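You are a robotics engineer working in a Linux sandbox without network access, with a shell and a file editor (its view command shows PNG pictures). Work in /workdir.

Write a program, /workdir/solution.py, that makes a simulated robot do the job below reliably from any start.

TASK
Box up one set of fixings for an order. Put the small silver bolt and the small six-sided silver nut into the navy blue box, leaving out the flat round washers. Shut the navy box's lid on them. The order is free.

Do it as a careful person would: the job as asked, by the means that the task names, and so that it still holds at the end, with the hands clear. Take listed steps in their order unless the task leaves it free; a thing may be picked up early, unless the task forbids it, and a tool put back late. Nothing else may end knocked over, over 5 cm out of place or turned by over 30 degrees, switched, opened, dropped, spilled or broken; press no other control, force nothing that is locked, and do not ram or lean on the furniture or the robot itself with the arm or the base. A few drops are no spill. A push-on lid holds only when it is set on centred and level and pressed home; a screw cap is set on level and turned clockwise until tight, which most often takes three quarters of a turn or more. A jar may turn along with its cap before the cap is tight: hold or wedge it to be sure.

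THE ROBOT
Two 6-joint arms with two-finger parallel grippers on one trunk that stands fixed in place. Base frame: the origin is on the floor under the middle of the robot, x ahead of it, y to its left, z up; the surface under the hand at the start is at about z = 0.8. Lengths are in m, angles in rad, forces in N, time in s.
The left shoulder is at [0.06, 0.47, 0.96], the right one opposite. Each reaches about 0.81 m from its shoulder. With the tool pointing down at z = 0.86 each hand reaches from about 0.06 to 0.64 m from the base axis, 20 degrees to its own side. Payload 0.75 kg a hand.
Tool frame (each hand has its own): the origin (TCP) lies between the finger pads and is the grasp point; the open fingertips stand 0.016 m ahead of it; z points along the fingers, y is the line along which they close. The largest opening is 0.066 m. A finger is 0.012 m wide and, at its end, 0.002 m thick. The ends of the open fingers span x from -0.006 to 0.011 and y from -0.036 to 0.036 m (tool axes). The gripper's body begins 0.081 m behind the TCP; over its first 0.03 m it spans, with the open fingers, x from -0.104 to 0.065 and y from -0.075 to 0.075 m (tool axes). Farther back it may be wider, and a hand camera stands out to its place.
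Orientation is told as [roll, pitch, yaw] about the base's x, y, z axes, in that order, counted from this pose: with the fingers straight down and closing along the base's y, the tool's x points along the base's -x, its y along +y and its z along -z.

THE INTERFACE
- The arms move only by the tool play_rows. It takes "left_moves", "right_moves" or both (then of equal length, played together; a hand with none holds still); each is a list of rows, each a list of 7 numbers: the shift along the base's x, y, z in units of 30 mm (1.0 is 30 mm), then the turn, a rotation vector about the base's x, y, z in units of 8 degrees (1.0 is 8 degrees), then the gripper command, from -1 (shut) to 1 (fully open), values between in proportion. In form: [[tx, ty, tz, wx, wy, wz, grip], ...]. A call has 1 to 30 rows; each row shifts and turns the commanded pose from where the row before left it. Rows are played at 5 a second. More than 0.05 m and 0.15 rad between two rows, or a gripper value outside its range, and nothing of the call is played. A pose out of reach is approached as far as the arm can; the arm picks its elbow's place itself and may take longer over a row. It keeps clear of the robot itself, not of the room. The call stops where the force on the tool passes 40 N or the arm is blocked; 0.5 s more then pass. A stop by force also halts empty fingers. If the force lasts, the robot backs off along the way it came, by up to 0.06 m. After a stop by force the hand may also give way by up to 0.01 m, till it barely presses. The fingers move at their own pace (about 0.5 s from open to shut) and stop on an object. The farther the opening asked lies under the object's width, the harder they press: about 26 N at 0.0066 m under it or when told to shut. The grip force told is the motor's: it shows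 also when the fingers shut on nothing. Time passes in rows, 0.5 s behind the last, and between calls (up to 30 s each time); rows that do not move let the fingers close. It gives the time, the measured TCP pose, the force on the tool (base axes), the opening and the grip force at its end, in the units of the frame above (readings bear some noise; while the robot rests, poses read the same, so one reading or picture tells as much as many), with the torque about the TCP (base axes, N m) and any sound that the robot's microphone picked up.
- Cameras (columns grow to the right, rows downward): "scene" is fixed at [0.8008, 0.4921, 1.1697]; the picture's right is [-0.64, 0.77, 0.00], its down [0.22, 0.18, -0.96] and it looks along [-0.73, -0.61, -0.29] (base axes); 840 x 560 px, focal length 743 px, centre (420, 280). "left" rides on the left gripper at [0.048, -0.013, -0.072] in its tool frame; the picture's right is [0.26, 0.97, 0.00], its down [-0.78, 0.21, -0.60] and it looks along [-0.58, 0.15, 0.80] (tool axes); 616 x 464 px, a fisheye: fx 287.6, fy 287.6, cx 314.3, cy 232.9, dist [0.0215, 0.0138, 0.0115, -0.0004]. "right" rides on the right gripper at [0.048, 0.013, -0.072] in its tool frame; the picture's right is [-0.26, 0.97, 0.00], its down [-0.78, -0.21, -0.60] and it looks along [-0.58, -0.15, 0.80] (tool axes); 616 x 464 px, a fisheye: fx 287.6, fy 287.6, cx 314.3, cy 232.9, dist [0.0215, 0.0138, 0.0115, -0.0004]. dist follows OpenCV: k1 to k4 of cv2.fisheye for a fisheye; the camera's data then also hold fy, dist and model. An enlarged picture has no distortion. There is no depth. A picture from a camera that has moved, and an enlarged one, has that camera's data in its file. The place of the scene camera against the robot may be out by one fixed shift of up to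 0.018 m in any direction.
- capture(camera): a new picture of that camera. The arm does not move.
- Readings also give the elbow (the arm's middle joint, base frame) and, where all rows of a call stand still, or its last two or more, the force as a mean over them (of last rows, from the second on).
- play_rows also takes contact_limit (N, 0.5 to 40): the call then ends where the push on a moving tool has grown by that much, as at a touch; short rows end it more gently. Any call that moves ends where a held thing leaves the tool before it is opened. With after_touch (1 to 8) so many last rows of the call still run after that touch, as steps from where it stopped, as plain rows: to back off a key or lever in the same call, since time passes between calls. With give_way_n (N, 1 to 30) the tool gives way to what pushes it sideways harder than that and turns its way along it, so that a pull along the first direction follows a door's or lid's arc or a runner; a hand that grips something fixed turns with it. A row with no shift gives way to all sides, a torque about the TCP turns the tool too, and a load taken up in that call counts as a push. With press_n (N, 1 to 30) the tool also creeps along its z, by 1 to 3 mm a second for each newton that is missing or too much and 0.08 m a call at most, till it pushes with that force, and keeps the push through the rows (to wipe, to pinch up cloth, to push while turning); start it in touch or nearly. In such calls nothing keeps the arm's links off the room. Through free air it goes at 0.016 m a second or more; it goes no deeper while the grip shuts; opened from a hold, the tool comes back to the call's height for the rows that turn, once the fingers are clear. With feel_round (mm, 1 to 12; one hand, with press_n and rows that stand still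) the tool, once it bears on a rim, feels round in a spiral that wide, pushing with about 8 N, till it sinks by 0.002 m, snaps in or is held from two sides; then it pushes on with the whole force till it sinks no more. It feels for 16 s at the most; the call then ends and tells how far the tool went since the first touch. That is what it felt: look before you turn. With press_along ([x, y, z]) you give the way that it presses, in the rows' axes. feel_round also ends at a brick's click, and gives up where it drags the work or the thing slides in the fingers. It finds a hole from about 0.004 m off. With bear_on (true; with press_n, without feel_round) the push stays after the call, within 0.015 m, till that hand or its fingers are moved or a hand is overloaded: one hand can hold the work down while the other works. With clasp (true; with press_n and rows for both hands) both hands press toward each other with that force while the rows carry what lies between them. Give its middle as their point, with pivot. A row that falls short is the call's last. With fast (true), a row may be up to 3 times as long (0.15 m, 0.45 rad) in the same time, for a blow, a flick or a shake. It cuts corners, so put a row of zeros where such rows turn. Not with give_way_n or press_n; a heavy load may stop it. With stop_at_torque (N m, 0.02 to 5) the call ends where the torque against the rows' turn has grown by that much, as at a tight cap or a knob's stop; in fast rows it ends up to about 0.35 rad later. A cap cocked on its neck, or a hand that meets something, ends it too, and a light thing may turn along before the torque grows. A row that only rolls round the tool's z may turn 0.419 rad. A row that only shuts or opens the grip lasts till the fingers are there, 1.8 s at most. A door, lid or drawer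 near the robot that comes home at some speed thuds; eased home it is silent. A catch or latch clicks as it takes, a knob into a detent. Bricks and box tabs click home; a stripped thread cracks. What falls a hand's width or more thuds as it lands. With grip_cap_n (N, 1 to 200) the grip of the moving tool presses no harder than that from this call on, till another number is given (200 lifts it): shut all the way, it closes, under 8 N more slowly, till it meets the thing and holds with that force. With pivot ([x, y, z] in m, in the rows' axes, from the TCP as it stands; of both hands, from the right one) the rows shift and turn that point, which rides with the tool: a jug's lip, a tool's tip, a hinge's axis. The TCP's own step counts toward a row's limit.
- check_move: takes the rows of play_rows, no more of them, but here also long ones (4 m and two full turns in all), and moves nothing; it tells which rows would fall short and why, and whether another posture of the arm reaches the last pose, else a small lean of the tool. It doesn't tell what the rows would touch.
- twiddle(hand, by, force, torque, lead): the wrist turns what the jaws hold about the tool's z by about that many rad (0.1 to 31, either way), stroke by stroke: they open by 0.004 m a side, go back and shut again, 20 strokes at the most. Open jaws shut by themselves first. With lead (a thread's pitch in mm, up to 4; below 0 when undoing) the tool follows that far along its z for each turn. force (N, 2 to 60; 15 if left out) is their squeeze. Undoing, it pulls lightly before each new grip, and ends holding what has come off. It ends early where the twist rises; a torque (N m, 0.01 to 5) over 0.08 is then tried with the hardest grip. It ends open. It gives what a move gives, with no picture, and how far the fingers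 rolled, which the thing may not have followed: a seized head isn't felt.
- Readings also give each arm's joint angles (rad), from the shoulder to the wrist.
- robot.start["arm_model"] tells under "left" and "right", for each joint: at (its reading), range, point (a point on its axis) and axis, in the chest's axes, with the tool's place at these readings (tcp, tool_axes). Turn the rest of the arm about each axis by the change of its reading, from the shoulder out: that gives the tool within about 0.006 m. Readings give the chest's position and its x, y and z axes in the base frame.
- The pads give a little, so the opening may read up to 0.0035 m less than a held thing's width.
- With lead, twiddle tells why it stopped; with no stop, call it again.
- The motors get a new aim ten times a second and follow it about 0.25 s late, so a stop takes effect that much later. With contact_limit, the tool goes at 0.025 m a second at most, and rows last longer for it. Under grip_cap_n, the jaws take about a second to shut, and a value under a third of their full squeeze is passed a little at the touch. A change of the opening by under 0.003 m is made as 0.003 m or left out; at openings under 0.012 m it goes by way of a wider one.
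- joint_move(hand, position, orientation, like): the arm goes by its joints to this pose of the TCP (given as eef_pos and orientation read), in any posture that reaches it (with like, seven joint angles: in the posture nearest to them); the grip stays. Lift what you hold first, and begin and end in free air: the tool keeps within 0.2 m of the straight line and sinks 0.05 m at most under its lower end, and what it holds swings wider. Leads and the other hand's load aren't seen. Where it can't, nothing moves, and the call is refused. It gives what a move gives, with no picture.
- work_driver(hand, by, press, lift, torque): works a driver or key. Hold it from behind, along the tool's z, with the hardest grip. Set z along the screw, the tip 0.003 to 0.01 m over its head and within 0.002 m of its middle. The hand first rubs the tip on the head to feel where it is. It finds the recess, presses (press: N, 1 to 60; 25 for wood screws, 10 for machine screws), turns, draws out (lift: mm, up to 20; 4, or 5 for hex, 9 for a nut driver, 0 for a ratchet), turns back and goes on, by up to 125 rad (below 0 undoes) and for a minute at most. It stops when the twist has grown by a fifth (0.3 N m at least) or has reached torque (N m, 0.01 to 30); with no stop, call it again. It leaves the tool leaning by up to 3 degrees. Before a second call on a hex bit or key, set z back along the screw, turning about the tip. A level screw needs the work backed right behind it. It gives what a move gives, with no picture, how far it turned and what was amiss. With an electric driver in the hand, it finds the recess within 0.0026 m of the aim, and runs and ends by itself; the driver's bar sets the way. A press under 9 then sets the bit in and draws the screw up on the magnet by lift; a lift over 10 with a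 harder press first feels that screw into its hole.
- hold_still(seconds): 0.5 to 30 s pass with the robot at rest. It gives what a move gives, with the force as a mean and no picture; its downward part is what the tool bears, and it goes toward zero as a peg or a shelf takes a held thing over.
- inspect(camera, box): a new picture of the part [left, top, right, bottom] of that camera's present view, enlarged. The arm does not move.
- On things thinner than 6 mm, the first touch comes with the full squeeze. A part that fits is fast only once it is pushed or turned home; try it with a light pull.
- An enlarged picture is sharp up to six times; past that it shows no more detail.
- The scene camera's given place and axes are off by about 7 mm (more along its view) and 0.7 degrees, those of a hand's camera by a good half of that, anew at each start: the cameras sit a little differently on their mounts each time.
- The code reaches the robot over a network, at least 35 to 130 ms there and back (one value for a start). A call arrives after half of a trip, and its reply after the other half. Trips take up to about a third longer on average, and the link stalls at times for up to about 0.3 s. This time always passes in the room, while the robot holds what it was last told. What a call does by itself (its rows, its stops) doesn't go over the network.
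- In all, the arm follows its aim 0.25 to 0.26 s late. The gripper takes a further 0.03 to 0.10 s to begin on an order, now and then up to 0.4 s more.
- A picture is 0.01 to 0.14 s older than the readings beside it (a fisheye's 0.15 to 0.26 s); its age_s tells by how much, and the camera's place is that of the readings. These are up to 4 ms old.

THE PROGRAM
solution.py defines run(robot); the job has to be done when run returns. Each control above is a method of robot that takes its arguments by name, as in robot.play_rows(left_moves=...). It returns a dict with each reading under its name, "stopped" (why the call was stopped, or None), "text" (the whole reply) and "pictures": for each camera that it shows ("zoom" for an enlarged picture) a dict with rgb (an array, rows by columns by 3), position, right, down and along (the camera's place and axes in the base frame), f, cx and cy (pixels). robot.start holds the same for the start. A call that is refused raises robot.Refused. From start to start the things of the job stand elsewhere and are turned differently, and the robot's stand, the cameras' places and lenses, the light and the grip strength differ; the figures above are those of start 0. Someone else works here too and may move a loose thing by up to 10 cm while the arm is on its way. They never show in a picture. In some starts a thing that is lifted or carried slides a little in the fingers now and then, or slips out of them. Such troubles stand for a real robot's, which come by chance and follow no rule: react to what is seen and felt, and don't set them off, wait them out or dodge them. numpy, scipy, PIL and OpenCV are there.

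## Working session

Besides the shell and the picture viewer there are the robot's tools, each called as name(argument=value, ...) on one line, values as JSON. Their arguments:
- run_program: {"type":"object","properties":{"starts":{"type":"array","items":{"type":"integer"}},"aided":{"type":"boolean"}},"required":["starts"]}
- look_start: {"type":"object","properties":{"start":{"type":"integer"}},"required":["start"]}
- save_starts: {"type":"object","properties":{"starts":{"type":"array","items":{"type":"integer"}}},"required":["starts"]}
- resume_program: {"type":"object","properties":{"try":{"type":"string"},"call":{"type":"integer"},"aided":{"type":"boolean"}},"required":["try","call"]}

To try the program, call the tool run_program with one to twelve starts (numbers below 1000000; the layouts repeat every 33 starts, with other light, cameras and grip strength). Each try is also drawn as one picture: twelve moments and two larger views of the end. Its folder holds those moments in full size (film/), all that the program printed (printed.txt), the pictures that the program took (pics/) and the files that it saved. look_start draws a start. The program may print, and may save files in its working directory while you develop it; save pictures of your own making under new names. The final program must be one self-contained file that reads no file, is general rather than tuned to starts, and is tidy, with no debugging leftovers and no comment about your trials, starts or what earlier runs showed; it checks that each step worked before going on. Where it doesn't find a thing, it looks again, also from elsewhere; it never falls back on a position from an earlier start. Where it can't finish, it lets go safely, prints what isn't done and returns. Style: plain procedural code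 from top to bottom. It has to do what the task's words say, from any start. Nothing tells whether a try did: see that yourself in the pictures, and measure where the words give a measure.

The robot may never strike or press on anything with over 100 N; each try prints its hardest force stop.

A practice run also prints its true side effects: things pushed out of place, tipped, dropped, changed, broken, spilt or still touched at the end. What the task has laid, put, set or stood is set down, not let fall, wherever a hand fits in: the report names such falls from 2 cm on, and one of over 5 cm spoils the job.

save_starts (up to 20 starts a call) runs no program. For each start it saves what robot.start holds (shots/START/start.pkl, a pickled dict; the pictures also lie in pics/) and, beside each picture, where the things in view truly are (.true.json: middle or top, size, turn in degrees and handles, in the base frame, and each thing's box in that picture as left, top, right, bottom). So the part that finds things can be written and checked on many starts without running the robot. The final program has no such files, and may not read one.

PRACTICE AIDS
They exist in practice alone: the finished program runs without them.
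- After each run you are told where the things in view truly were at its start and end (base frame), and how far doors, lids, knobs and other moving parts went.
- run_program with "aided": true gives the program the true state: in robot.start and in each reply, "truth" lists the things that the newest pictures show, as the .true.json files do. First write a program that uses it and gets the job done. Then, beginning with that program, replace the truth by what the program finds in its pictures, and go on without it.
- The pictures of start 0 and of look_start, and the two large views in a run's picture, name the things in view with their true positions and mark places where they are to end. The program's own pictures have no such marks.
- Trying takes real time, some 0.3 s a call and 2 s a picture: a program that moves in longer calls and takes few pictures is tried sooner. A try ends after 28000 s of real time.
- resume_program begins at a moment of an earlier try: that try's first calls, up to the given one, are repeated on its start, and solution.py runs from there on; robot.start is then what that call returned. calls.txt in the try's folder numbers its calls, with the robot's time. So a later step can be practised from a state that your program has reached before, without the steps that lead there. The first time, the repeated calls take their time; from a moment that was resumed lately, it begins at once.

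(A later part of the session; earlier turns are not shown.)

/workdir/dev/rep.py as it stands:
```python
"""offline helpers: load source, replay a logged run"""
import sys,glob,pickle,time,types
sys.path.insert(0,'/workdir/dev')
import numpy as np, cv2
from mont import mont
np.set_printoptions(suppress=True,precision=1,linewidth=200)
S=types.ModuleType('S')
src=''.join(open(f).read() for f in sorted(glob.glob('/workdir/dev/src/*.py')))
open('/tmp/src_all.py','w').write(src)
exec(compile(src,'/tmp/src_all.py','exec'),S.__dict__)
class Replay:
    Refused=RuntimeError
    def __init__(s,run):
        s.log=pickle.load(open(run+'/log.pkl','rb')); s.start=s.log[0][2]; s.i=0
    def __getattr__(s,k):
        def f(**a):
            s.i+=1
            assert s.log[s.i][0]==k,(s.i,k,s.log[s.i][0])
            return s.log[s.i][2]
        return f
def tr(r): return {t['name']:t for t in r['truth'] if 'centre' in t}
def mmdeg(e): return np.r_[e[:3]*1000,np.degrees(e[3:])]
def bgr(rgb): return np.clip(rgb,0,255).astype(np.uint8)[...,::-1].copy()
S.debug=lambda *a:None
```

run_program(starts=[11,15,16,17,18,19], aided=true)

```text
start 11: the program ran to its end; ended at 234 s after 141 calls; force stops 0; side effects: none; picture: runs/013_start11/film.png
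truly, at the start (base frame, m): bolt middle [0.4, 0.09, 0.804], turned -90.0 degrees; navy box top [0.302, -0.057, 0.803], turned -113.0 degrees; nut middle [0.345, 0.096, 0.802], turned -58.0 degrees; navy box lid middle [0.36, -0.081, 0.882], turned to 110.0 degrees (shut 0.0, open 150.0); navy box middle [0.302, -0.057, 0.818], turned -113.0 degrees; cardboard offcut middle [0.525, -0.35, 0.801], turned -80.0 degrees; washer middle [0.593, 0.247, 0.801], turned -90.0 degrees; small zip bag middle [0.642, -0.133, 0.81], its own corners [[0.617, -0.182, 0.81], [0.676, -0.176, 0.811], [0.667, -0.086, 0.81], [0.608, -0.092, 0.809]], 100% lying open; small zip bag middle [0.642, -0.126, 0.807], its own corners [[0.615, -0.174, 0.807], [0.675, -0.17, 0.808], [0.669, -0.081, 0.808], [0.609, -0.085, 0.807]], 100% lying open; small zip bag middle [0.642, -0.119, 0.805], its own corners [[0.609, -0.164, 0.805], [0.669, -0.168, 0.806], [0.675, -0.078, 0.805], [0.615, -0.074, 0.805]], 100% lying open; small zip bag middle [0.642, -0.113, 0.804], its own corners [[0.616, -0.162, 0.803], [0.676, -0.157, 0.803], [0.668, -0.067, 0.804], [0.609, -0.072, 0.804]], 100% lying open; small zip bag middle [0.642, -0.106, 0.802], its own corners [[0.612, -0.153, 0.802], [0.672, -0.153, 0.802], [0.672, -0.063, 0.803], [0.612, -0.063, 0.803]], 100% lying open; uppermost zip bag middle [0.655, -0.119, 0.814], its own corners [[0.629, -0.168, 0.816], [0.689, -0.163, 0.816], [0.681, -0.073, 0.812], [0.621, -0.079, 0.812]], 100% lying open; small zip bag middle [0.655, -0.1, 0.811], its own corners [[0.626, -0.147, 0.812], [0.686, -0.145, 0.813], [0.684, -0.055, 0.809], [0.624, -0.057, 0.809]], 100% lying open; small zip bag middle [0.655, -0.093, 0.808], its own corners [[0.623, -0.138, 0.808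], [0.683, -0.141, 0.808], [0.687, -0.051, 0.807], [0.627, -0.048, 0.807]], 100% lying open; small zip bag middle [0.655, -0.132, 0.804], its own corners [[0.63, -0.182, 0.803], [0.69, -0.175, 0.804], [0.68, -0.086, 0.804], [0.62, -0.093, 0.804]], 100% lying open
truly, at the end (base frame, m): bolt middle [0.307, -0.085, 0.809], turned -145.0 degrees; navy box top [0.302, -0.058, 0.803], turned -113.0 degrees; nut middle [0.322, -0.041, 0.806], turned -110.0 degrees; navy box lid middle [0.3, -0.057, 0.837], turned to -0.0 degrees (shut 0.0, open 150.0); parcel scale tare button middle [0.519, -0.525, 0.819], slid to -0.0 (shut 0.0, open 0.002); cardboard offcut middle [0.525, -0.35, 0.801], turned -80.0 degrees; cardboard offcut middle [0.586, -0.352, 0.801], turned 15.0 degrees; parcel scale middle [0.605, -0.47, 0.809], turned -90.0 degrees; box front wall middle [0.619, 0.284, 0.829], turned to 90.0 degrees (shut 90.0, open 0.0); packing slip middle [0.535, -0.645, 0.8], turned -87.0 degrees; box inner wall middle [0.626, 0.284, 0.83], turned to 180.0 degrees (shut 180.0, open 0.0); washer middle [0.593, 0.247, 0.801], turned -90.0 degrees; navy box middle [0.302, -0.058, 0.818], turned -113.0 degrees; box long tuck flap B middle [0.62, 0.217, 0.83], turned to 90.0 degrees (shut 90.0, open 0.0)
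truly, parts that move: navy box lid turns from 0 (shut) to 150 (open) degrees: 110 at the start, -0 to 110 on the way, -0 at the end; box side wall B turns from 90 (shut) to 0 (open) degrees: 88 at the start, 88 to 88 on the way, 88 at the end; box front wall turns from 90 (shut) to 0 (open) degrees: 90 at the start, 90 to 90 on the way, 90 at the end; box inner wall turns from 180 (shut) to 0 (open) degrees: 180 at the start, 180 to 180 on the way, 180 at the end; box long tuck flap B turns from 90 (shut) to 0 (open) degrees: 90 at the start, 90 to 90 on the way, 90 at the end; parcel scale tare button slides from 0 (shut) to 2 (open) mm: -0 at the start, -0 to -0 on the way, -0 at the end; second blank short tuck flap A turns from 90 (shut) to 0 (open) degrees: -0 at the start, -0 to -0 on the way, -0 at the end; third blank short tuck flap A turns from 90 (shut) to 0 (open) degrees: 0 at the start, 0 to 0 on the way, 0 at the end
The bolt and the nut are in the navy box, and its lid is shut.

start 15: the program ran to its end; ended at 264 s after 161 calls; force stops 0; side effects: none; picture: runs/013_start15/film.png
truly, at the start (base frame, m): bolt middle [0.4, 0.04, 0.804], turned -90.0 degrees; navy box top [0.315, -0.247, 0.803], turned -98.0 degrees; nut middle [0.445, -0.025, 0.802], turned 35.0 degrees; navy box lid middle [0.377, -0.255, 0.882], turned to 110.0 degrees (shut 0.0, open 150.0); navy box middle [0.315, -0.247, 0.818], turned -98.0 degrees; cardboard offcut middle [0.525, -0.4, 0.801], turned -80.0 degrees; parcel scale tare button middle [0.519, -0.575, 0.819], slid to -0.0 (shut 0.0, open 0.002); cardboard offcut middle [0.586, -0.402, 0.801], turned 15.0 degrees; parcel scale middle [0.605, -0.52, 0.809], turned -90.0 degrees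; box long tuck flap B middle [0.62, 0.167, 0.83], turned to 90.0 degrees (shut 90.0, open 0.0); washer middle [0.593, 0.197, 0.801], turned -90.0 degrees; box side wall B middle [0.663, 0.118, 0.826], turned to 88.0 degrees (shut 90.0, open 0.0); small zip bag middle [0.642, -0.156, 0.802], its own corners [[0.612, -0.203, 0.802], [0.672, -0.203, 0.802], [0.672, -0.113, 0.803], [0.612, -0.113, 0.803]], 100% lying open; packing slip middle [0.535, -0.695, 0.8], turned -87.0 degrees; small zip bag middle [0.642, -0.163, 0.804], its own corners [[0.616, -0.212, 0.803], [0.676, -0.207, 0.803], [0.668, -0.117, 0.804], [0.609, -0.122, 0.804]], 100% lying open; small zip bag middle [0.655, -0.137, 0.806], its own corners [[0.625, -0.183, 0.806], [0.685, -0.183, 0.806], [0.685, -0.093, 0.804], [0.626, -0.093, 0.805]], 100% lying open
truly, at the end (base frame, m): bolt middle [0.302, -0.278, 0.809], turned -83.0 degrees; navy box top [0.313, -0.249, 0.803], turned -98.0 degrees; nut middle [0.326, -0.225, 0.806], turned 17.0 degrees; navy box lid middle [0.311, -0.248, 0.837], turned to -0.0 degrees (shut 0.0, open 150.0); navy box middle [0.313, -0.249, 0.818], turned -98.0 degrees; cardboard offcut middle [0.525, -0.4, 0.801], turned -80.0 degrees; parcel scale tare button middle [0.519, -0.575, 0.819], slid to -0.0 (shut 0.0, open 0.002); cardboard offcut middle [0.586, -0.402, 0.801], turned 15.0 degrees; parcel scale middle [0.605, -0.52, 0.809], turned -90.0 degrees; box front wall middle [0.619, 0.234, 0.829], turned to 90.0 degrees (shut 90.0, open 0.0); box inner wall middle [0.626, 0.234, 0.83], turned to 180.0 degrees (shut 180.0, open 0.0)
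truly, parts that move: navy box lid turns from 0 (shut) to 150 (open) degrees: 110 at the start, -0 to 110 on the way, -0 at the end; parcel scale tare button slides from 0 (shut) to 2 (open) mm: -0 at the start, -0 to -0 on the way, -0 at the end; box long tuck flap B turns from 90 (shut) to 0 (open) degrees: 90 at the start, 90 to 90 on the way, 90 at the end; box side wall B turns from 90 (shut) to 0 (open) degrees: 88 at the start, 88 to 88 on the way, 88 at the end; box front wall turns from 90 (shut) to 0 (open) degrees: 90 at the start, 90 to 90 on the way, 90 at the end; box inner wall turns from 180 (shut) to 0 (open) degrees: 180 at the start, 180 to 180 on the way, 180 at the end; second blank lid flap A turns from 90 (shut) to 0 (open) degrees: 0 at the start, 0 to 0 on the way, 0 at the end; third blank lid flap A turns from 90 (shut) to 0 (open) degrees: 0 at the start, 0 to 0 on the way, 0 at the end
The bolt and the nut are in the navy box, and its lid is shut.

start 16: the program ran to its end; ended at 333 s after 186 calls; force stops 0; side effects: none; picture: runs/013_start16/film.png
truly, at the start (base frame, m): bolt middle [0.4, 0.14, 0.804], turned -90.0 degrees; navy box top [0.318, -0.114, 0.803], turned -79.0 degrees; nut middle [0.387, 0.056, 0.802], turned -160.0 degrees; navy box lid middle [0.379, -0.102, 0.882], turned to 110.0 degrees (shut 0.0, open 150.0); cardboard offcut middle [0.525, -0.3, 0.801], turned -80.0 degrees; cardboard offcut middle [0.585, -0.302, 0.801], turned 15.0 degrees; navy box middle [0.318, -0.114, 0.818], turned -79.0 degrees; parcel scale tare button middle [0.519, -0.475, 0.819], slid to -0.0 (shut 0.0, open 0.002); parcel scale middle [0.605, -0.42, 0.809], turned -90.0 degrees; small zip bag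 middle [0.642, -0.083, 0.81], its own corners [[0.617, -0.132, 0.81], [0.676, -0.126, 0.811], [0.667, -0.036, 0.81], [0.608, -0.042, 0.809]], 100% lying open; box long tuck flap B middle [0.62, 0.267, 0.83], turned to 90.0 degrees (shut 90.0, open 0.0); small zip bag middle [0.642, -0.076, 0.807], its own corners [[0.615, -0.125, 0.807], [0.675, -0.12, 0.808], [0.669, -0.031, 0.808], [0.609, -0.035, 0.807]], 100% lying open; small zip bag middle [0.642, -0.069, 0.805], its own corners [[0.609, -0.114, 0.805], [0.669, -0.118, 0.806], [0.675, -0.028, 0.805], [0.615, -0.024, 0.805]], 100% lying open; small zip bag middle [0.655, -0.083, 0.804], its own corners [[0.63, -0.132, 0.803], [0.69, -0.125, 0.804], [0.68, -0.036, 0.804], [0.62, -0.043, 0.804]], 100% lying open; uppermost zip bag middle [0.655, -0.069, 0.814], its own corners [[0.629, -0.118, 0.816], [0.689, -0.113, 0.816], [0.681, -0.024, 0.812], [0.621, -0.029, 0.812]], 100% lying open; washer middle [0.593, 0.297, 0.801], turned -90.0 degrees
truly, at the end (base frame, m): bolt middle [0.312, -0.138, 0.809], turned 89.0 degrees; navy box top [0.313, -0.11, 0.803], turned -79.0 degrees; nut middle [0.309, -0.081, 0.806], turned -112.0 degrees; navy box lid middle [0.311, -0.111, 0.837], turned to -0.0 degrees (shut 0.0, open 150.0); parcel scale tare button middle [0.519, -0.475, 0.819], slid to -0.0 (shut 0.0, open 0.002); cardboard offcut middle [0.525, -0.3, 0.801], turned -80.0 degrees; navy box middle [0.313, -0.11, 0.818], turned -79.0 degrees; parcel scale middle [0.605, -0.42, 0.809], turned -90.0 degrees; packing slip middle [0.535, -0.595, 0.8], turned -87.0 degrees; cardboard offcut middle [0.585, -0.302, 0.801], turned 15.0 degrees; box front wall middle [0.619, 0.334, 0.829], turned to 90.0 degrees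 (shut 90.0, open 0.0); box inner wall middle [0.626, 0.333, 0.83], turned to 180.0 degrees (shut 180.0, open 0.0); washer middle [0.593, 0.297, 0.801], turned -90.0 degrees; box long tuck flap B middle [0.62, 0.267, 0.83], turned to 90.0 degrees (shut 90.0, open 0.0); marker pen middle [0.615, -0.595, 0.809], turned -82.0 degrees
truly, parts that move: navy box lid turns from 0 (shut) to 150 (open) degrees: 110 at the start, -0 to 110 on the way, -0 at the end; parcel scale tare button slides from 0 (shut) to 2 (open) mm: -0 at the start, -0 to -0 on the way, -0 at the end; box long tuck flap B turns from 90 (shut) to 0 (open) degrees: 90 at the start, 90 to 90 on the way, 90 at the end; box side wall B turns from 90 (shut) to 0 (open) degrees: 88 at the start, 88 to 88 on the way, 88 at the end; box front wall turns from 90 (shut) to 0 (open) degrees: 90 at the start, 90 to 90 on the way, 90 at the end; box inner wall turns from 180 (shut) to 0 (open) degrees: 180 at the start, 180 to 180 on the way, 180 at the end; second blank lid flap A turns from 90 (shut) to 0 (open) degrees: 0 at the start, 0 to 0 on the way, 0 at the end; third blank lid flap A turns from 90 (shut) to 0 (open) degrees: 0 at the start, 0 to 0 on the way, 0 at the end
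The bolt and the nut are in the navy box, and its lid is shut.

start 17: the program ran to its end; ended at 308 s after 204 calls; force stops 0; side effects: none; picture: runs/013_start17/film.png
truly, at the start (base frame, m): bolt middle [0.4, 0.14, 0.804], turned -90.0 degrees; navy box top [0.386, -0.073, 0.803], turned 0.0 degrees; nut middle [0.303, 0.059, 0.802], turned -1.0 degrees; navy box lid middle [0.386, -0.011, 0.882], turned to 110.0 degrees (shut 0.0, open 150.0); navy box middle [0.386, -0.073, 0.818], turned 0.0 degrees; cardboard offcut middle [0.525, -0.3, 0.801], turned -80.0 degrees; cardboard offcut middle [0.586, -0.302, 0.801], turned 15.0 degrees; small zip bag middle [0.642, -0.083, 0.81], its own corners [[0.617, -0.132, 0.81], [0.676, -0.126, 0.811], [0.667, -0.036, 0.81], [0.608, -0.042, 0.809]], 100% lying open; small zip bag middle [0.642, -0.076, 0.807], its own corners [[0.615, -0.124, 0.807], [0.675, -0.12, 0.808], [0.669, -0.031, 0.808], [0.609, -0.035, 0.807]], 100% lying open; small zip bag middle [0.642, -0.069, 0.805], its own corners [[0.609, -0.114, 0.805], [0.669, -0.118, 0.806], [0.675, -0.028, 0.805], [0.615, -0.024, 0.805]], 100% lying open; small zip bag middle [0.642, -0.063, 0.804], its own corners [[0.616, -0.112, 0.803], [0.676, -0.107, 0.803], [0.668, -0.017, 0.804], [0.609, -0.022, 0.804]], 100% lying open; small zip bag middle [0.642, -0.056, 0.802], its own corners [[0.612, -0.103, 0.802], [0.672, -0.103, 0.802], [0.672, -0.013, 0.803], [0.612, -0.013, 0.803]], 100% lying open; uppermost zip bag middle [0.655, -0.069, 0.814], its own corners [[0.629, -0.118, 0.816], [0.689, -0.113, 0.816], [0.681, -0.023, 0.812], [0.621, -0.029, 0.812]], 100% lying open; small zip bag middle [0.655, -0.082, 0.804], its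 own corners [[0.63, -0.132, 0.803], [0.69, -0.125, 0.804], [0.68, -0.036, 0.804], [0.62, -0.043, 0.804]], 100% lying open; small zip bag middle [0.655, -0.05, 0.811], its own corners [[0.626, -0.097, 0.812], [0.686, -0.095, 0.813], [0.684, -0.005, 0.809], [0.624, -0.007, 0.809]], 100% lying open; small zip bag middle [0.655, -0.043, 0.808], its own corners [[0.623, -0.088, 0.808], [0.683, -0.091, 0.808], [0.687, -0.001, 0.807], [0.627, 0.002, 0.807]], 100% lying open
truly, at the end (base frame, m): bolt middle [0.411, -0.067, 0.809], turned 160.0 degrees; navy box top [0.386, -0.073, 0.803], turned 0.0 degrees; nut middle [0.359, -0.064, 0.806], turned 71.0 degrees; navy box lid middle [0.386, -0.075, 0.837], turned to -0.0 degrees (shut 0.0, open 150.0); parcel scale tare button middle [0.519, -0.475, 0.819], slid to -0.0 (shut 0.0, open 0.002); cardboard offcut middle [0.525, -0.3, 0.801], turned -80.0 degrees; packing slip middle [0.535, -0.595, 0.8], turned -87.0 degrees; parcel scale middle [0.605, -0.42, 0.809], turned -90.0 degrees; cardboard offcut middle [0.586, -0.302, 0.801], turned 15.0 degrees; box front wall middle [0.619, 0.334, 0.829], turned to 90.0 degrees (shut 90.0, open 0.0); box inner wall middle [0.626, 0.334, 0.83], turned to 180.0 degrees (shut 180.0, open 0.0); washer middle [0.593, 0.297, 0.801], turned -90.0 degrees; box long tuck flap B middle [0.62, 0.267, 0.83], turned to 90.0 degrees (shut 90.0, open 0.0); navy box middle [0.386, -0.073, 0.818], turned 0.0 degrees; marker pen middle [0.615, -0.595, 0.809], turned -82.0 degrees; box side wall A middle [0.674, 0.445, 0.826], turned to 89.0 degrees (shut 90.0, open 0.0)
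truly, parts that move: navy box lid turns from 0 (shut) to 150 (open) degrees: 110 at the start, -0 to 110 on the way, -0 at the end; parcel scale tare button slides from 0 (shut) to 2 (open) mm: -0 at the start, -0 to -0 on the way, -0 at the end; box side wall B turns from 90 (shut) to 0 (open) degrees: 88 at the start, 88 to 88 on the way, 88 at the end; box long tuck flap B turns from 90 (shut) to 0 (open) degrees: 90 at the start, 90 to 90 on the way, 90 at the end; box front wall turns from 90 (shut) to 0 (open) degrees: 90 at the start, 90 to 90 on the way, 90 at the end; box inner wall turns from 180 (shut) to 0 (open) degrees: 180 at the start, 180 to 180 on the way, 180 at the end; second blank lid flap A turns from 90 (shut) to 0 (open) degrees: 0 at the start, 0 to 0 on the way, 0 at the end; third blank lid flap A turns from 90 (shut) to 0 (open) degrees: 0 at the start, 0 to 0 on the way, 0 at the end
The bolt and the nut are in the navy box, and its lid is shut.

start 18: the program ran to its end; ended at 240 s after 156 calls; force stops 0; side effects: none; picture: runs/013_start18/film.png
truly, at the start (base frame, m): bolt middle [0.4, 0.14, 0.804], turned -90.0 degrees; navy box top [0.374, -0.11, 0.803], turned -85.0 degrees; nut middle [0.216, 0.018, 0.802], turned 50.0 degrees; navy box lid middle [0.436, -0.105, 0.882], turned to 110.0 degrees (shut 0.0, open 150.0); navy box middle [0.374, -0.11, 0.818], turned -85.0 degrees; cardboard offcut middle [0.525, -0.3, 0.801], turned -80.0 degrees; cardboard offcut middle [0.585, -0.302, 0.801], turned 15.0 degrees
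truly, at the end (base frame, m): bolt middle [0.38, -0.13, 0.809], turned -97.0 degrees; navy box top [0.374, -0.108, 0.803], turned -85.0 degrees; nut middle [0.384, -0.081, 0.806], turned 101.0 degrees; navy box lid middle [0.372, -0.108, 0.837], turned to -0.0 degrees (shut 0.0, open 150.0); parcel scale tare button middle [0.519, -0.475, 0.819], slid to -0.0 (shut 0.0, open 0.002); cardboard offcut middle [0.525, -0.3, 0.801], turned -80.0 degrees; parcel scale middle [0.605, -0.42, 0.809], turned -90.0 degrees; packing slip middle [0.535, -0.595, 0.8], turned -87.0 degrees; navy box middle [0.374, -0.108, 0.818], turned -85.0 degrees; cardboard offcut middle [0.585, -0.302, 0.801], turned 15.0 degrees; box front wall middle [0.619, 0.334, 0.829], turned to 90.0 degrees (shut 90.0, open 0.0); box inner wall middle [0.626, 0.333, 0.83], turned to 180.0 degrees (shut 180.0, open 0.0); washer middle [0.593, 0.297, 0.801], turned -90.0 degrees; box long tuck flap B middle [0.62, 0.267, 0.83], turned to 90.0 degrees (shut 90.0, open 0.0)
truly, parts that move: navy box lid turns from 0 (shut) to 150 (open) degrees: 110 at the start, -0 to 110 on the way, -0 at the end; parcel scale tare button slides from 0 (shut) to 2 (open) mm: -0 at the start, -0 to -0 on the way, -0 at the end; box side wall B turns from 90 (shut) to 0 (open) degrees: 88 at the start, 88 to 88 on the way, 88 at the end; box long tuck flap B turns from 90 (shut) to 0 (open) degrees: 90 at the start, 90 to 90 on the way, 90 at the end; box front wall turns from 90 (shut) to 0 (open) degrees: 90 at the start, 90 to 90 on the way, 90 at the end; box inner wall turns from 180 (shut) to 0 (open) degrees: 180 at the start, 180 to 180 on the way, 180 at the end; second blank lid flap A turns from 90 (shut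) to 0 (open) degrees: 0 at the start, 0 to 0 on the way, 0 at the end; top blank lid flap A turns from 90 (shut) to 0 (open) degrees: 3 at the start, 3 to 3 on the way, 3 at the end
The bolt and the nut are in the navy box, and its lid is shut.

start 19: the program ran to its end; ended at 281 s after 185 calls; force stops 0; side effects: none; picture: runs/013_start19/film.png
truly, at the start (base frame, m): bolt middle [0.45, 0.09, 0.804], turned -90.0 degrees; navy box top [0.375, -0.143, 0.803], turned 149.0 degrees; nut middle [0.337, -0.038, 0.802], turned -29.0 degrees; navy box lid middle [0.343, -0.197, 0.882], turned to 110.0 degrees (shut 0.0, open 150.0); navy box middle [0.375, -0.143, 0.818], turned 149.0 degrees; cardboard offcut middle [0.575, -0.35, 0.801], turned -80.0 degrees; cardboard offcut middle [0.635, -0.352, 0.801], turned 15.0 degrees; parcel scale tare button middle [0.569, -0.525, 0.819], slid to -0.0 (shut 0.0, open 0.002); parcel scale middle [0.655, -0.47, 0.809], turned -90.0 degrees
truly, at the end (base frame, m): bolt middle [0.4, -0.161, 0.809], turned 143.0 degrees; navy box top [0.375, -0.143, 0.803], turned 149.0 degrees; nut middle [0.356, -0.124, 0.806], turned -65.0 degrees; navy box lid middle [0.376, -0.141, 0.837], turned to -0.0 degrees (shut 0.0, open 150.0); navy box middle [0.375, -0.143, 0.818], turned 149.0 degrees; parcel scale tare button middle [0.569, -0.525, 0.819], slid to -0.0 (shut 0.0, open 0.002); cardboard offcut middle [0.575, -0.35, 0.801], turned -80.0 degrees; cardboard offcut middle [0.635, -0.352, 0.801], turned 15.0 degrees; parcel scale middle [0.655, -0.47, 0.809], turned -90.0 degrees
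truly, parts that move: navy box lid turns from 0 (shut) to 150 (open) degrees: 110 at the start, 0 to 110 on the way, -0 at the end; parcel scale tare button slides from 0 (shut) to 2 (open) mm: -0 at the start, -0 to -0 on the way, -0 at the end; box long tuck flap B turns from 90 (shut) to 0 (open) degrees: 90 at the start, 90 to 90 on the way, 90 at the end; box side wall B turns from 90 (shut) to 0 (open) degrees: 88 at the start, 88 to 88 on the way, 88 at the end; box front wall turns from 90 (shut) to 0 (open) degrees: 90 at the start, 90 to 90 on the way, 90 at the end; box inner wall turns from 180 (shut) to 0 (open) degrees: 180 at the start, 180 to 180 on the way, 180 at the end; third blank lid tab turns from 90 (shut) to 0 (open) degrees: -0 at the start, -0 to -0 on the way, -0 at the end; second blank lid tab turns from 90 (shut) to 0 (open) degrees: -0 at the start, -0 to -0 on the way, -0 at the end
The bolt and the nut are in the navy box, and its lid is shut.
```

```bash
cd /workdir; ls; ls dev dev/src; wc -l dev/src/*; cat dev/mk.sh; cat dev/wrap.py; python3 dev/summ.py 013 t
```

```text
dev
pics
runs
shots
solution.py
start0
dev:
ba1.py
calls.py
col.py
dbg.sh
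ed.py
exp1.py
exp2.py
harvest.py
lag.py
lib.py
looks.py
mk.sh
mont.py
pics.py
rep.py
src
src_v1
summ.py
t_box.py
t_map.py
t_plan.py
t_seg.py
wrap.py

dev/src:
10_base.py
20_calib.py
30_find.py
40_plan.py
50_act.py
60_run.py
  293 dev/src/10_base.py
  170 dev/src/20_calib.py
  190 dev/src/30_find.py
  166 dev/src/40_plan.py
  298 dev/src/50_act.py
   80 dev/src/60_run.py
 1197 total
#!/bin/sh
cd /workdir; cat dev/src/*.py dev/wrap.py > solution.py; python3 -m pyflakes solution.py 2>/dev/null; python3 -c "import ast;ast.parse(open('/workdir/solution.py').read())"; wc -l solution.py


_run = run
def run(robot):
    import pickle, time
    log = [('start', {}, robot.start)]
    class W:
        start = robot.start
        Refused = robot.Refused
        last = robot.start
        def __getattr__(s, k):
            def f(**a):
                r = getattr(robot, k)(**a); log.append((k, a, r)); W.last = r
                for l in r['text'].split('\n'):
                    if l.startswith('heard'): debug(l)
                return r
            return f
    global LOG
    LOG = log
    try:
        _run(W())
    finally:
        pickle.dump(log, open('log.pkl', 'wb')); pickle.dump(ZOOMS, open('zooms.pkl', 'wb'))

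def debug(*a):
    np.set_printoptions(suppress=True,precision=4,linewidth=250)
    with open('debug.txt','a') as f:
        print(len(LOG)-1,*a,file=f)

_enlarge = enlarge
ZOOMS = []
def enlarge(robot, view, point, half):
    v = _enlarge(robot, view, point, half)
    ZOOMS.append(dict(i=len(LOG)-1, view={**v, 'arm': dict(v['arm'])}, centre=point, half=half,
                      truth={t['name']: t for t in LOG[-1][2].get('truth', []) if 'centre' in t}))
    return v
013_start11 16:box0.88/1.89 [n6:.91] | 20:L c0.1  [n6:.9] [n6:.85] down(-0,-0,0.3) o9 drop c0.2 s(-4,4,19) s(-6,2,17) set(0,-0,-2) [n6:.91] [b1:.86] | 68:L c0.1  [b1:.82] [b1:.6] down(1,-0,0.4) o4 drop c0.2 s(-6,4,16) s(-1,4,19) s(-3,1,25) set(0,0,-2) [b1:.87 n6:.91] lid(0,1,1) 140:box0.78/0.00
     0:olt[400,90,804] 0:nut[345,96,802] 0:box[302,-57,818] 44:nut[327,36,877] 46:nut[316,-36,875] 62:nut[322,-40,806] 92:olt[359,38,890] 94:olt[329,-31,893] 96:olt[301,-87,885] 112:olt[307,-84,809]
013_start15 16:box0.90/1.88 [b1:.89] | 20:R c0.9  [b1:.8] [b1:.63] down(0,-1,1.0) o4 drop c0.2 44:BOXCHK(8.2,0.95) 60:box0.93/1.90 drop c0.2 s(-3,-2,-6) s(-3,-2,6) s(-3,-0,5) s(-2,0,8) set(-1,0,0) [b1:.92] [n6:.82] | 88:R c0.2  [n6:.83] [n6:.78] down(-1,-1,1.2) o8 drop c0.2 s(-1,-0,6) s(-1,-1,13) s(-1,1,21) s(0,1,33) set(-1,0,-0) [b1:.92 n6:.92] <141 heard: thud> lid(0,0,1) 160:box0.88/0.00
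     0:olt[400,40,804] 0:nut[445,-25,802] 0:box[315,-247,818] 44:olt[374,-45,869] 50:olt[292,-411,1040] 57:olt[246,-252,991] 60:olt[404,-258,987] 62:olt[376,-262,947] 65:olt[351,-264,925] 67:olt[327,-267,891] 69:olt[305,-270,863] 83:olt[304,-277,808] 112:nut[422,-65,891] 114:nut[382,-133,899] 116:nut[343,-198,906] 118:nut[329,-223,888] 131:nut[328,-224,806] 150:box[313,-249,818]
013_start16 16:box0.87/1.82 19:BOXCHK(6.0,0.75) [n6:.93] | 20:L c0.1  22:BOXCHK(7.6,0.82) 35:box0.88/1.90 [n6:.93] | 40:L c0.0  [n6:.92] [n6:.89] down(0,-1,0.3) o9 drop c0.7 s(-4,5,7) s(-3,2,23) s(-2,1,28) set(-0,1,-0) [n6:.9] [b1:.87] | 88:L c0.1  [b1:.81] [b1:.58] down(2,-1,0.4) o4 drop c1.5 s(-3,6,7) s(-1,8,20) s(1,7,19) s(0,5,19) s(1,4,17) s(0,3,23) set(-1,1,-2) 138:BOXCHK(7.6,0.88) 152:box0.87/1.90 [b1:.85 n6:.89] <166 heard: thud> lid(0,1,1) 185:box0.83/0.00
     0:olt[400,140,804] 0:nut[387,56,802] 0:box[318,-114,818] 64:nut[361,31,909] 66:nut[326,-52,924] 68:nut[311,-89,884] 82:nut[313,-84,806] 113:olt[383,124,911] 115:olt[369,66,924] 117:olt[353,5,923] 119:olt[336,-55,923] 121:olt[320,-113,921] 123:olt[313,-136,880] 138:olt[314,-135,808] 138:box[315,-107,818] 175:box[313,-110,818]
013_start17 16:box0.84/1.90 [n6:.92] | 20:R c1.0  [n6:.83] [n6:.77] down(-0,-2,0.2) o8 drop c0.2 s(-1,-2,0) s(-1,1,7) s(-2,2,8) s(-4,1,14) s(-2,2,32) set(-2,0,-1) [n6:.88] [b1:.81] | 72:L c0.0 relay [b1:.74] [b1:.56] down(0,-0,-0.2) o4 drop c0.2 s(-1,5,4) s(-0,5,5) s(0,5,5) set(1,2,0) [b1:.83] | 118:R c0.1  [b1:.65] [b1:.91] [b1:.9] down(-1,1,-0.1) o4 drop c0.2 s(-0,1,5) s(-2,2,8) s(0,1,8) s(-4,3,9) s(-1,1,31) set(1,-0,0) [n6:.89 b1:.79] <184 heard: thud> lid(-1,1,-1) 203:box0.81/0.00
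     0:olt[400,140,804] 0:nut[303,59,802] 0:box[386,-73,818] 43:nut[301,46,937] 45:nut[319,12,954] 47:nut[340,-28,955] 49:nut[358,-63,950] 51:nut[360,-63,887] 66:nut[359,-64,806] 98:olt[344,124,863] 100:olt[288,94,864] 102:olt[240,69,864] 117:olt[240,69,805] 154:olt[235,61,946] 156:olt[289,21,957] 158:olt[355,-27,957] 160:olt[407,-67,948] 162:olt[409,-68,889] 177:olt[411,-68,808]
013_start18 16:box0.92/1.89 [n6:.92] | 20:R c0.3  [n6:.9] [n6:.87] down(0,0,0.5) o9 drop c0.2 s(-5,-4,4) s(-5,-3,4) s(-4,-2,5) set(-1,-0,-0) [n6:.92] [b1:.88] | 75:L c0.0  [b1:.85] [b1:.65] down(-1,-0,0.5) o4 drop c1.3 s(-3,5,19) s(-4,5,17) s(-2,5,16) s(-1,5,13) set(-1,1,-1) [b1:.88 n6:.92] <136 heard: thud> lid(1,2,0) 155:box0.86/0.00
     0:olt[400,140,804] 0:nut[216,18,802] 0:box[374,-110,818] 48:nut[267,-28,860] 50:nut[327,-60,861] 52:nut[379,-86,861] 69:nut[384,-83,806] 99:olt[386,81,878] 101:olt[382,2,876] 103:olt[381,-68,875] 105:olt[379,-128,873] 122:olt[379,-130,809] 145:box[374,-108,818]
013_start19 16:box0.91/1.90 [n6:.91] | 20:R c0.1  [n6:.91] [n6:.87] down(0,-1,1.0) o9 drop c0.1 <44 NO GRAIN 40 14> s(-3,-3,9) s(-4,-5,7) set(-2,-1,-1) [n6:.89] [b1:.87] | 69:L c0.0 relay [b1:.84] [b1:.6] down(1,-1,0.2) o4 drop c0.1 s(-3,8,6) s(-0,4,23) set(-1,1,-1) [b1:.89] | 112:R c0.2  [b1:.61] [b1:.69] down(-0,0,0.6) o4 drop c0.1 s(-3,-2,7) s(-3,-1,10) set(0,0,0) [n6:.89 b1:.84] <165 heard: thud> lid(1,2,0) 184:box0.91/0.00
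     0:olt[450,90,804] 0:nut[337,-38,802] 0:box[375,-143,818] 44:nut[341,-89,864] 46:nut[354,-129,864] 63:nut[355,-124,806] 94:olt[398,59,865] 96:olt[358,12,882] 111:olt[354,8,804] 137:olt[371,-84,866] 139:olt[396,-156,871] 155:olt[399,-161,808]
```

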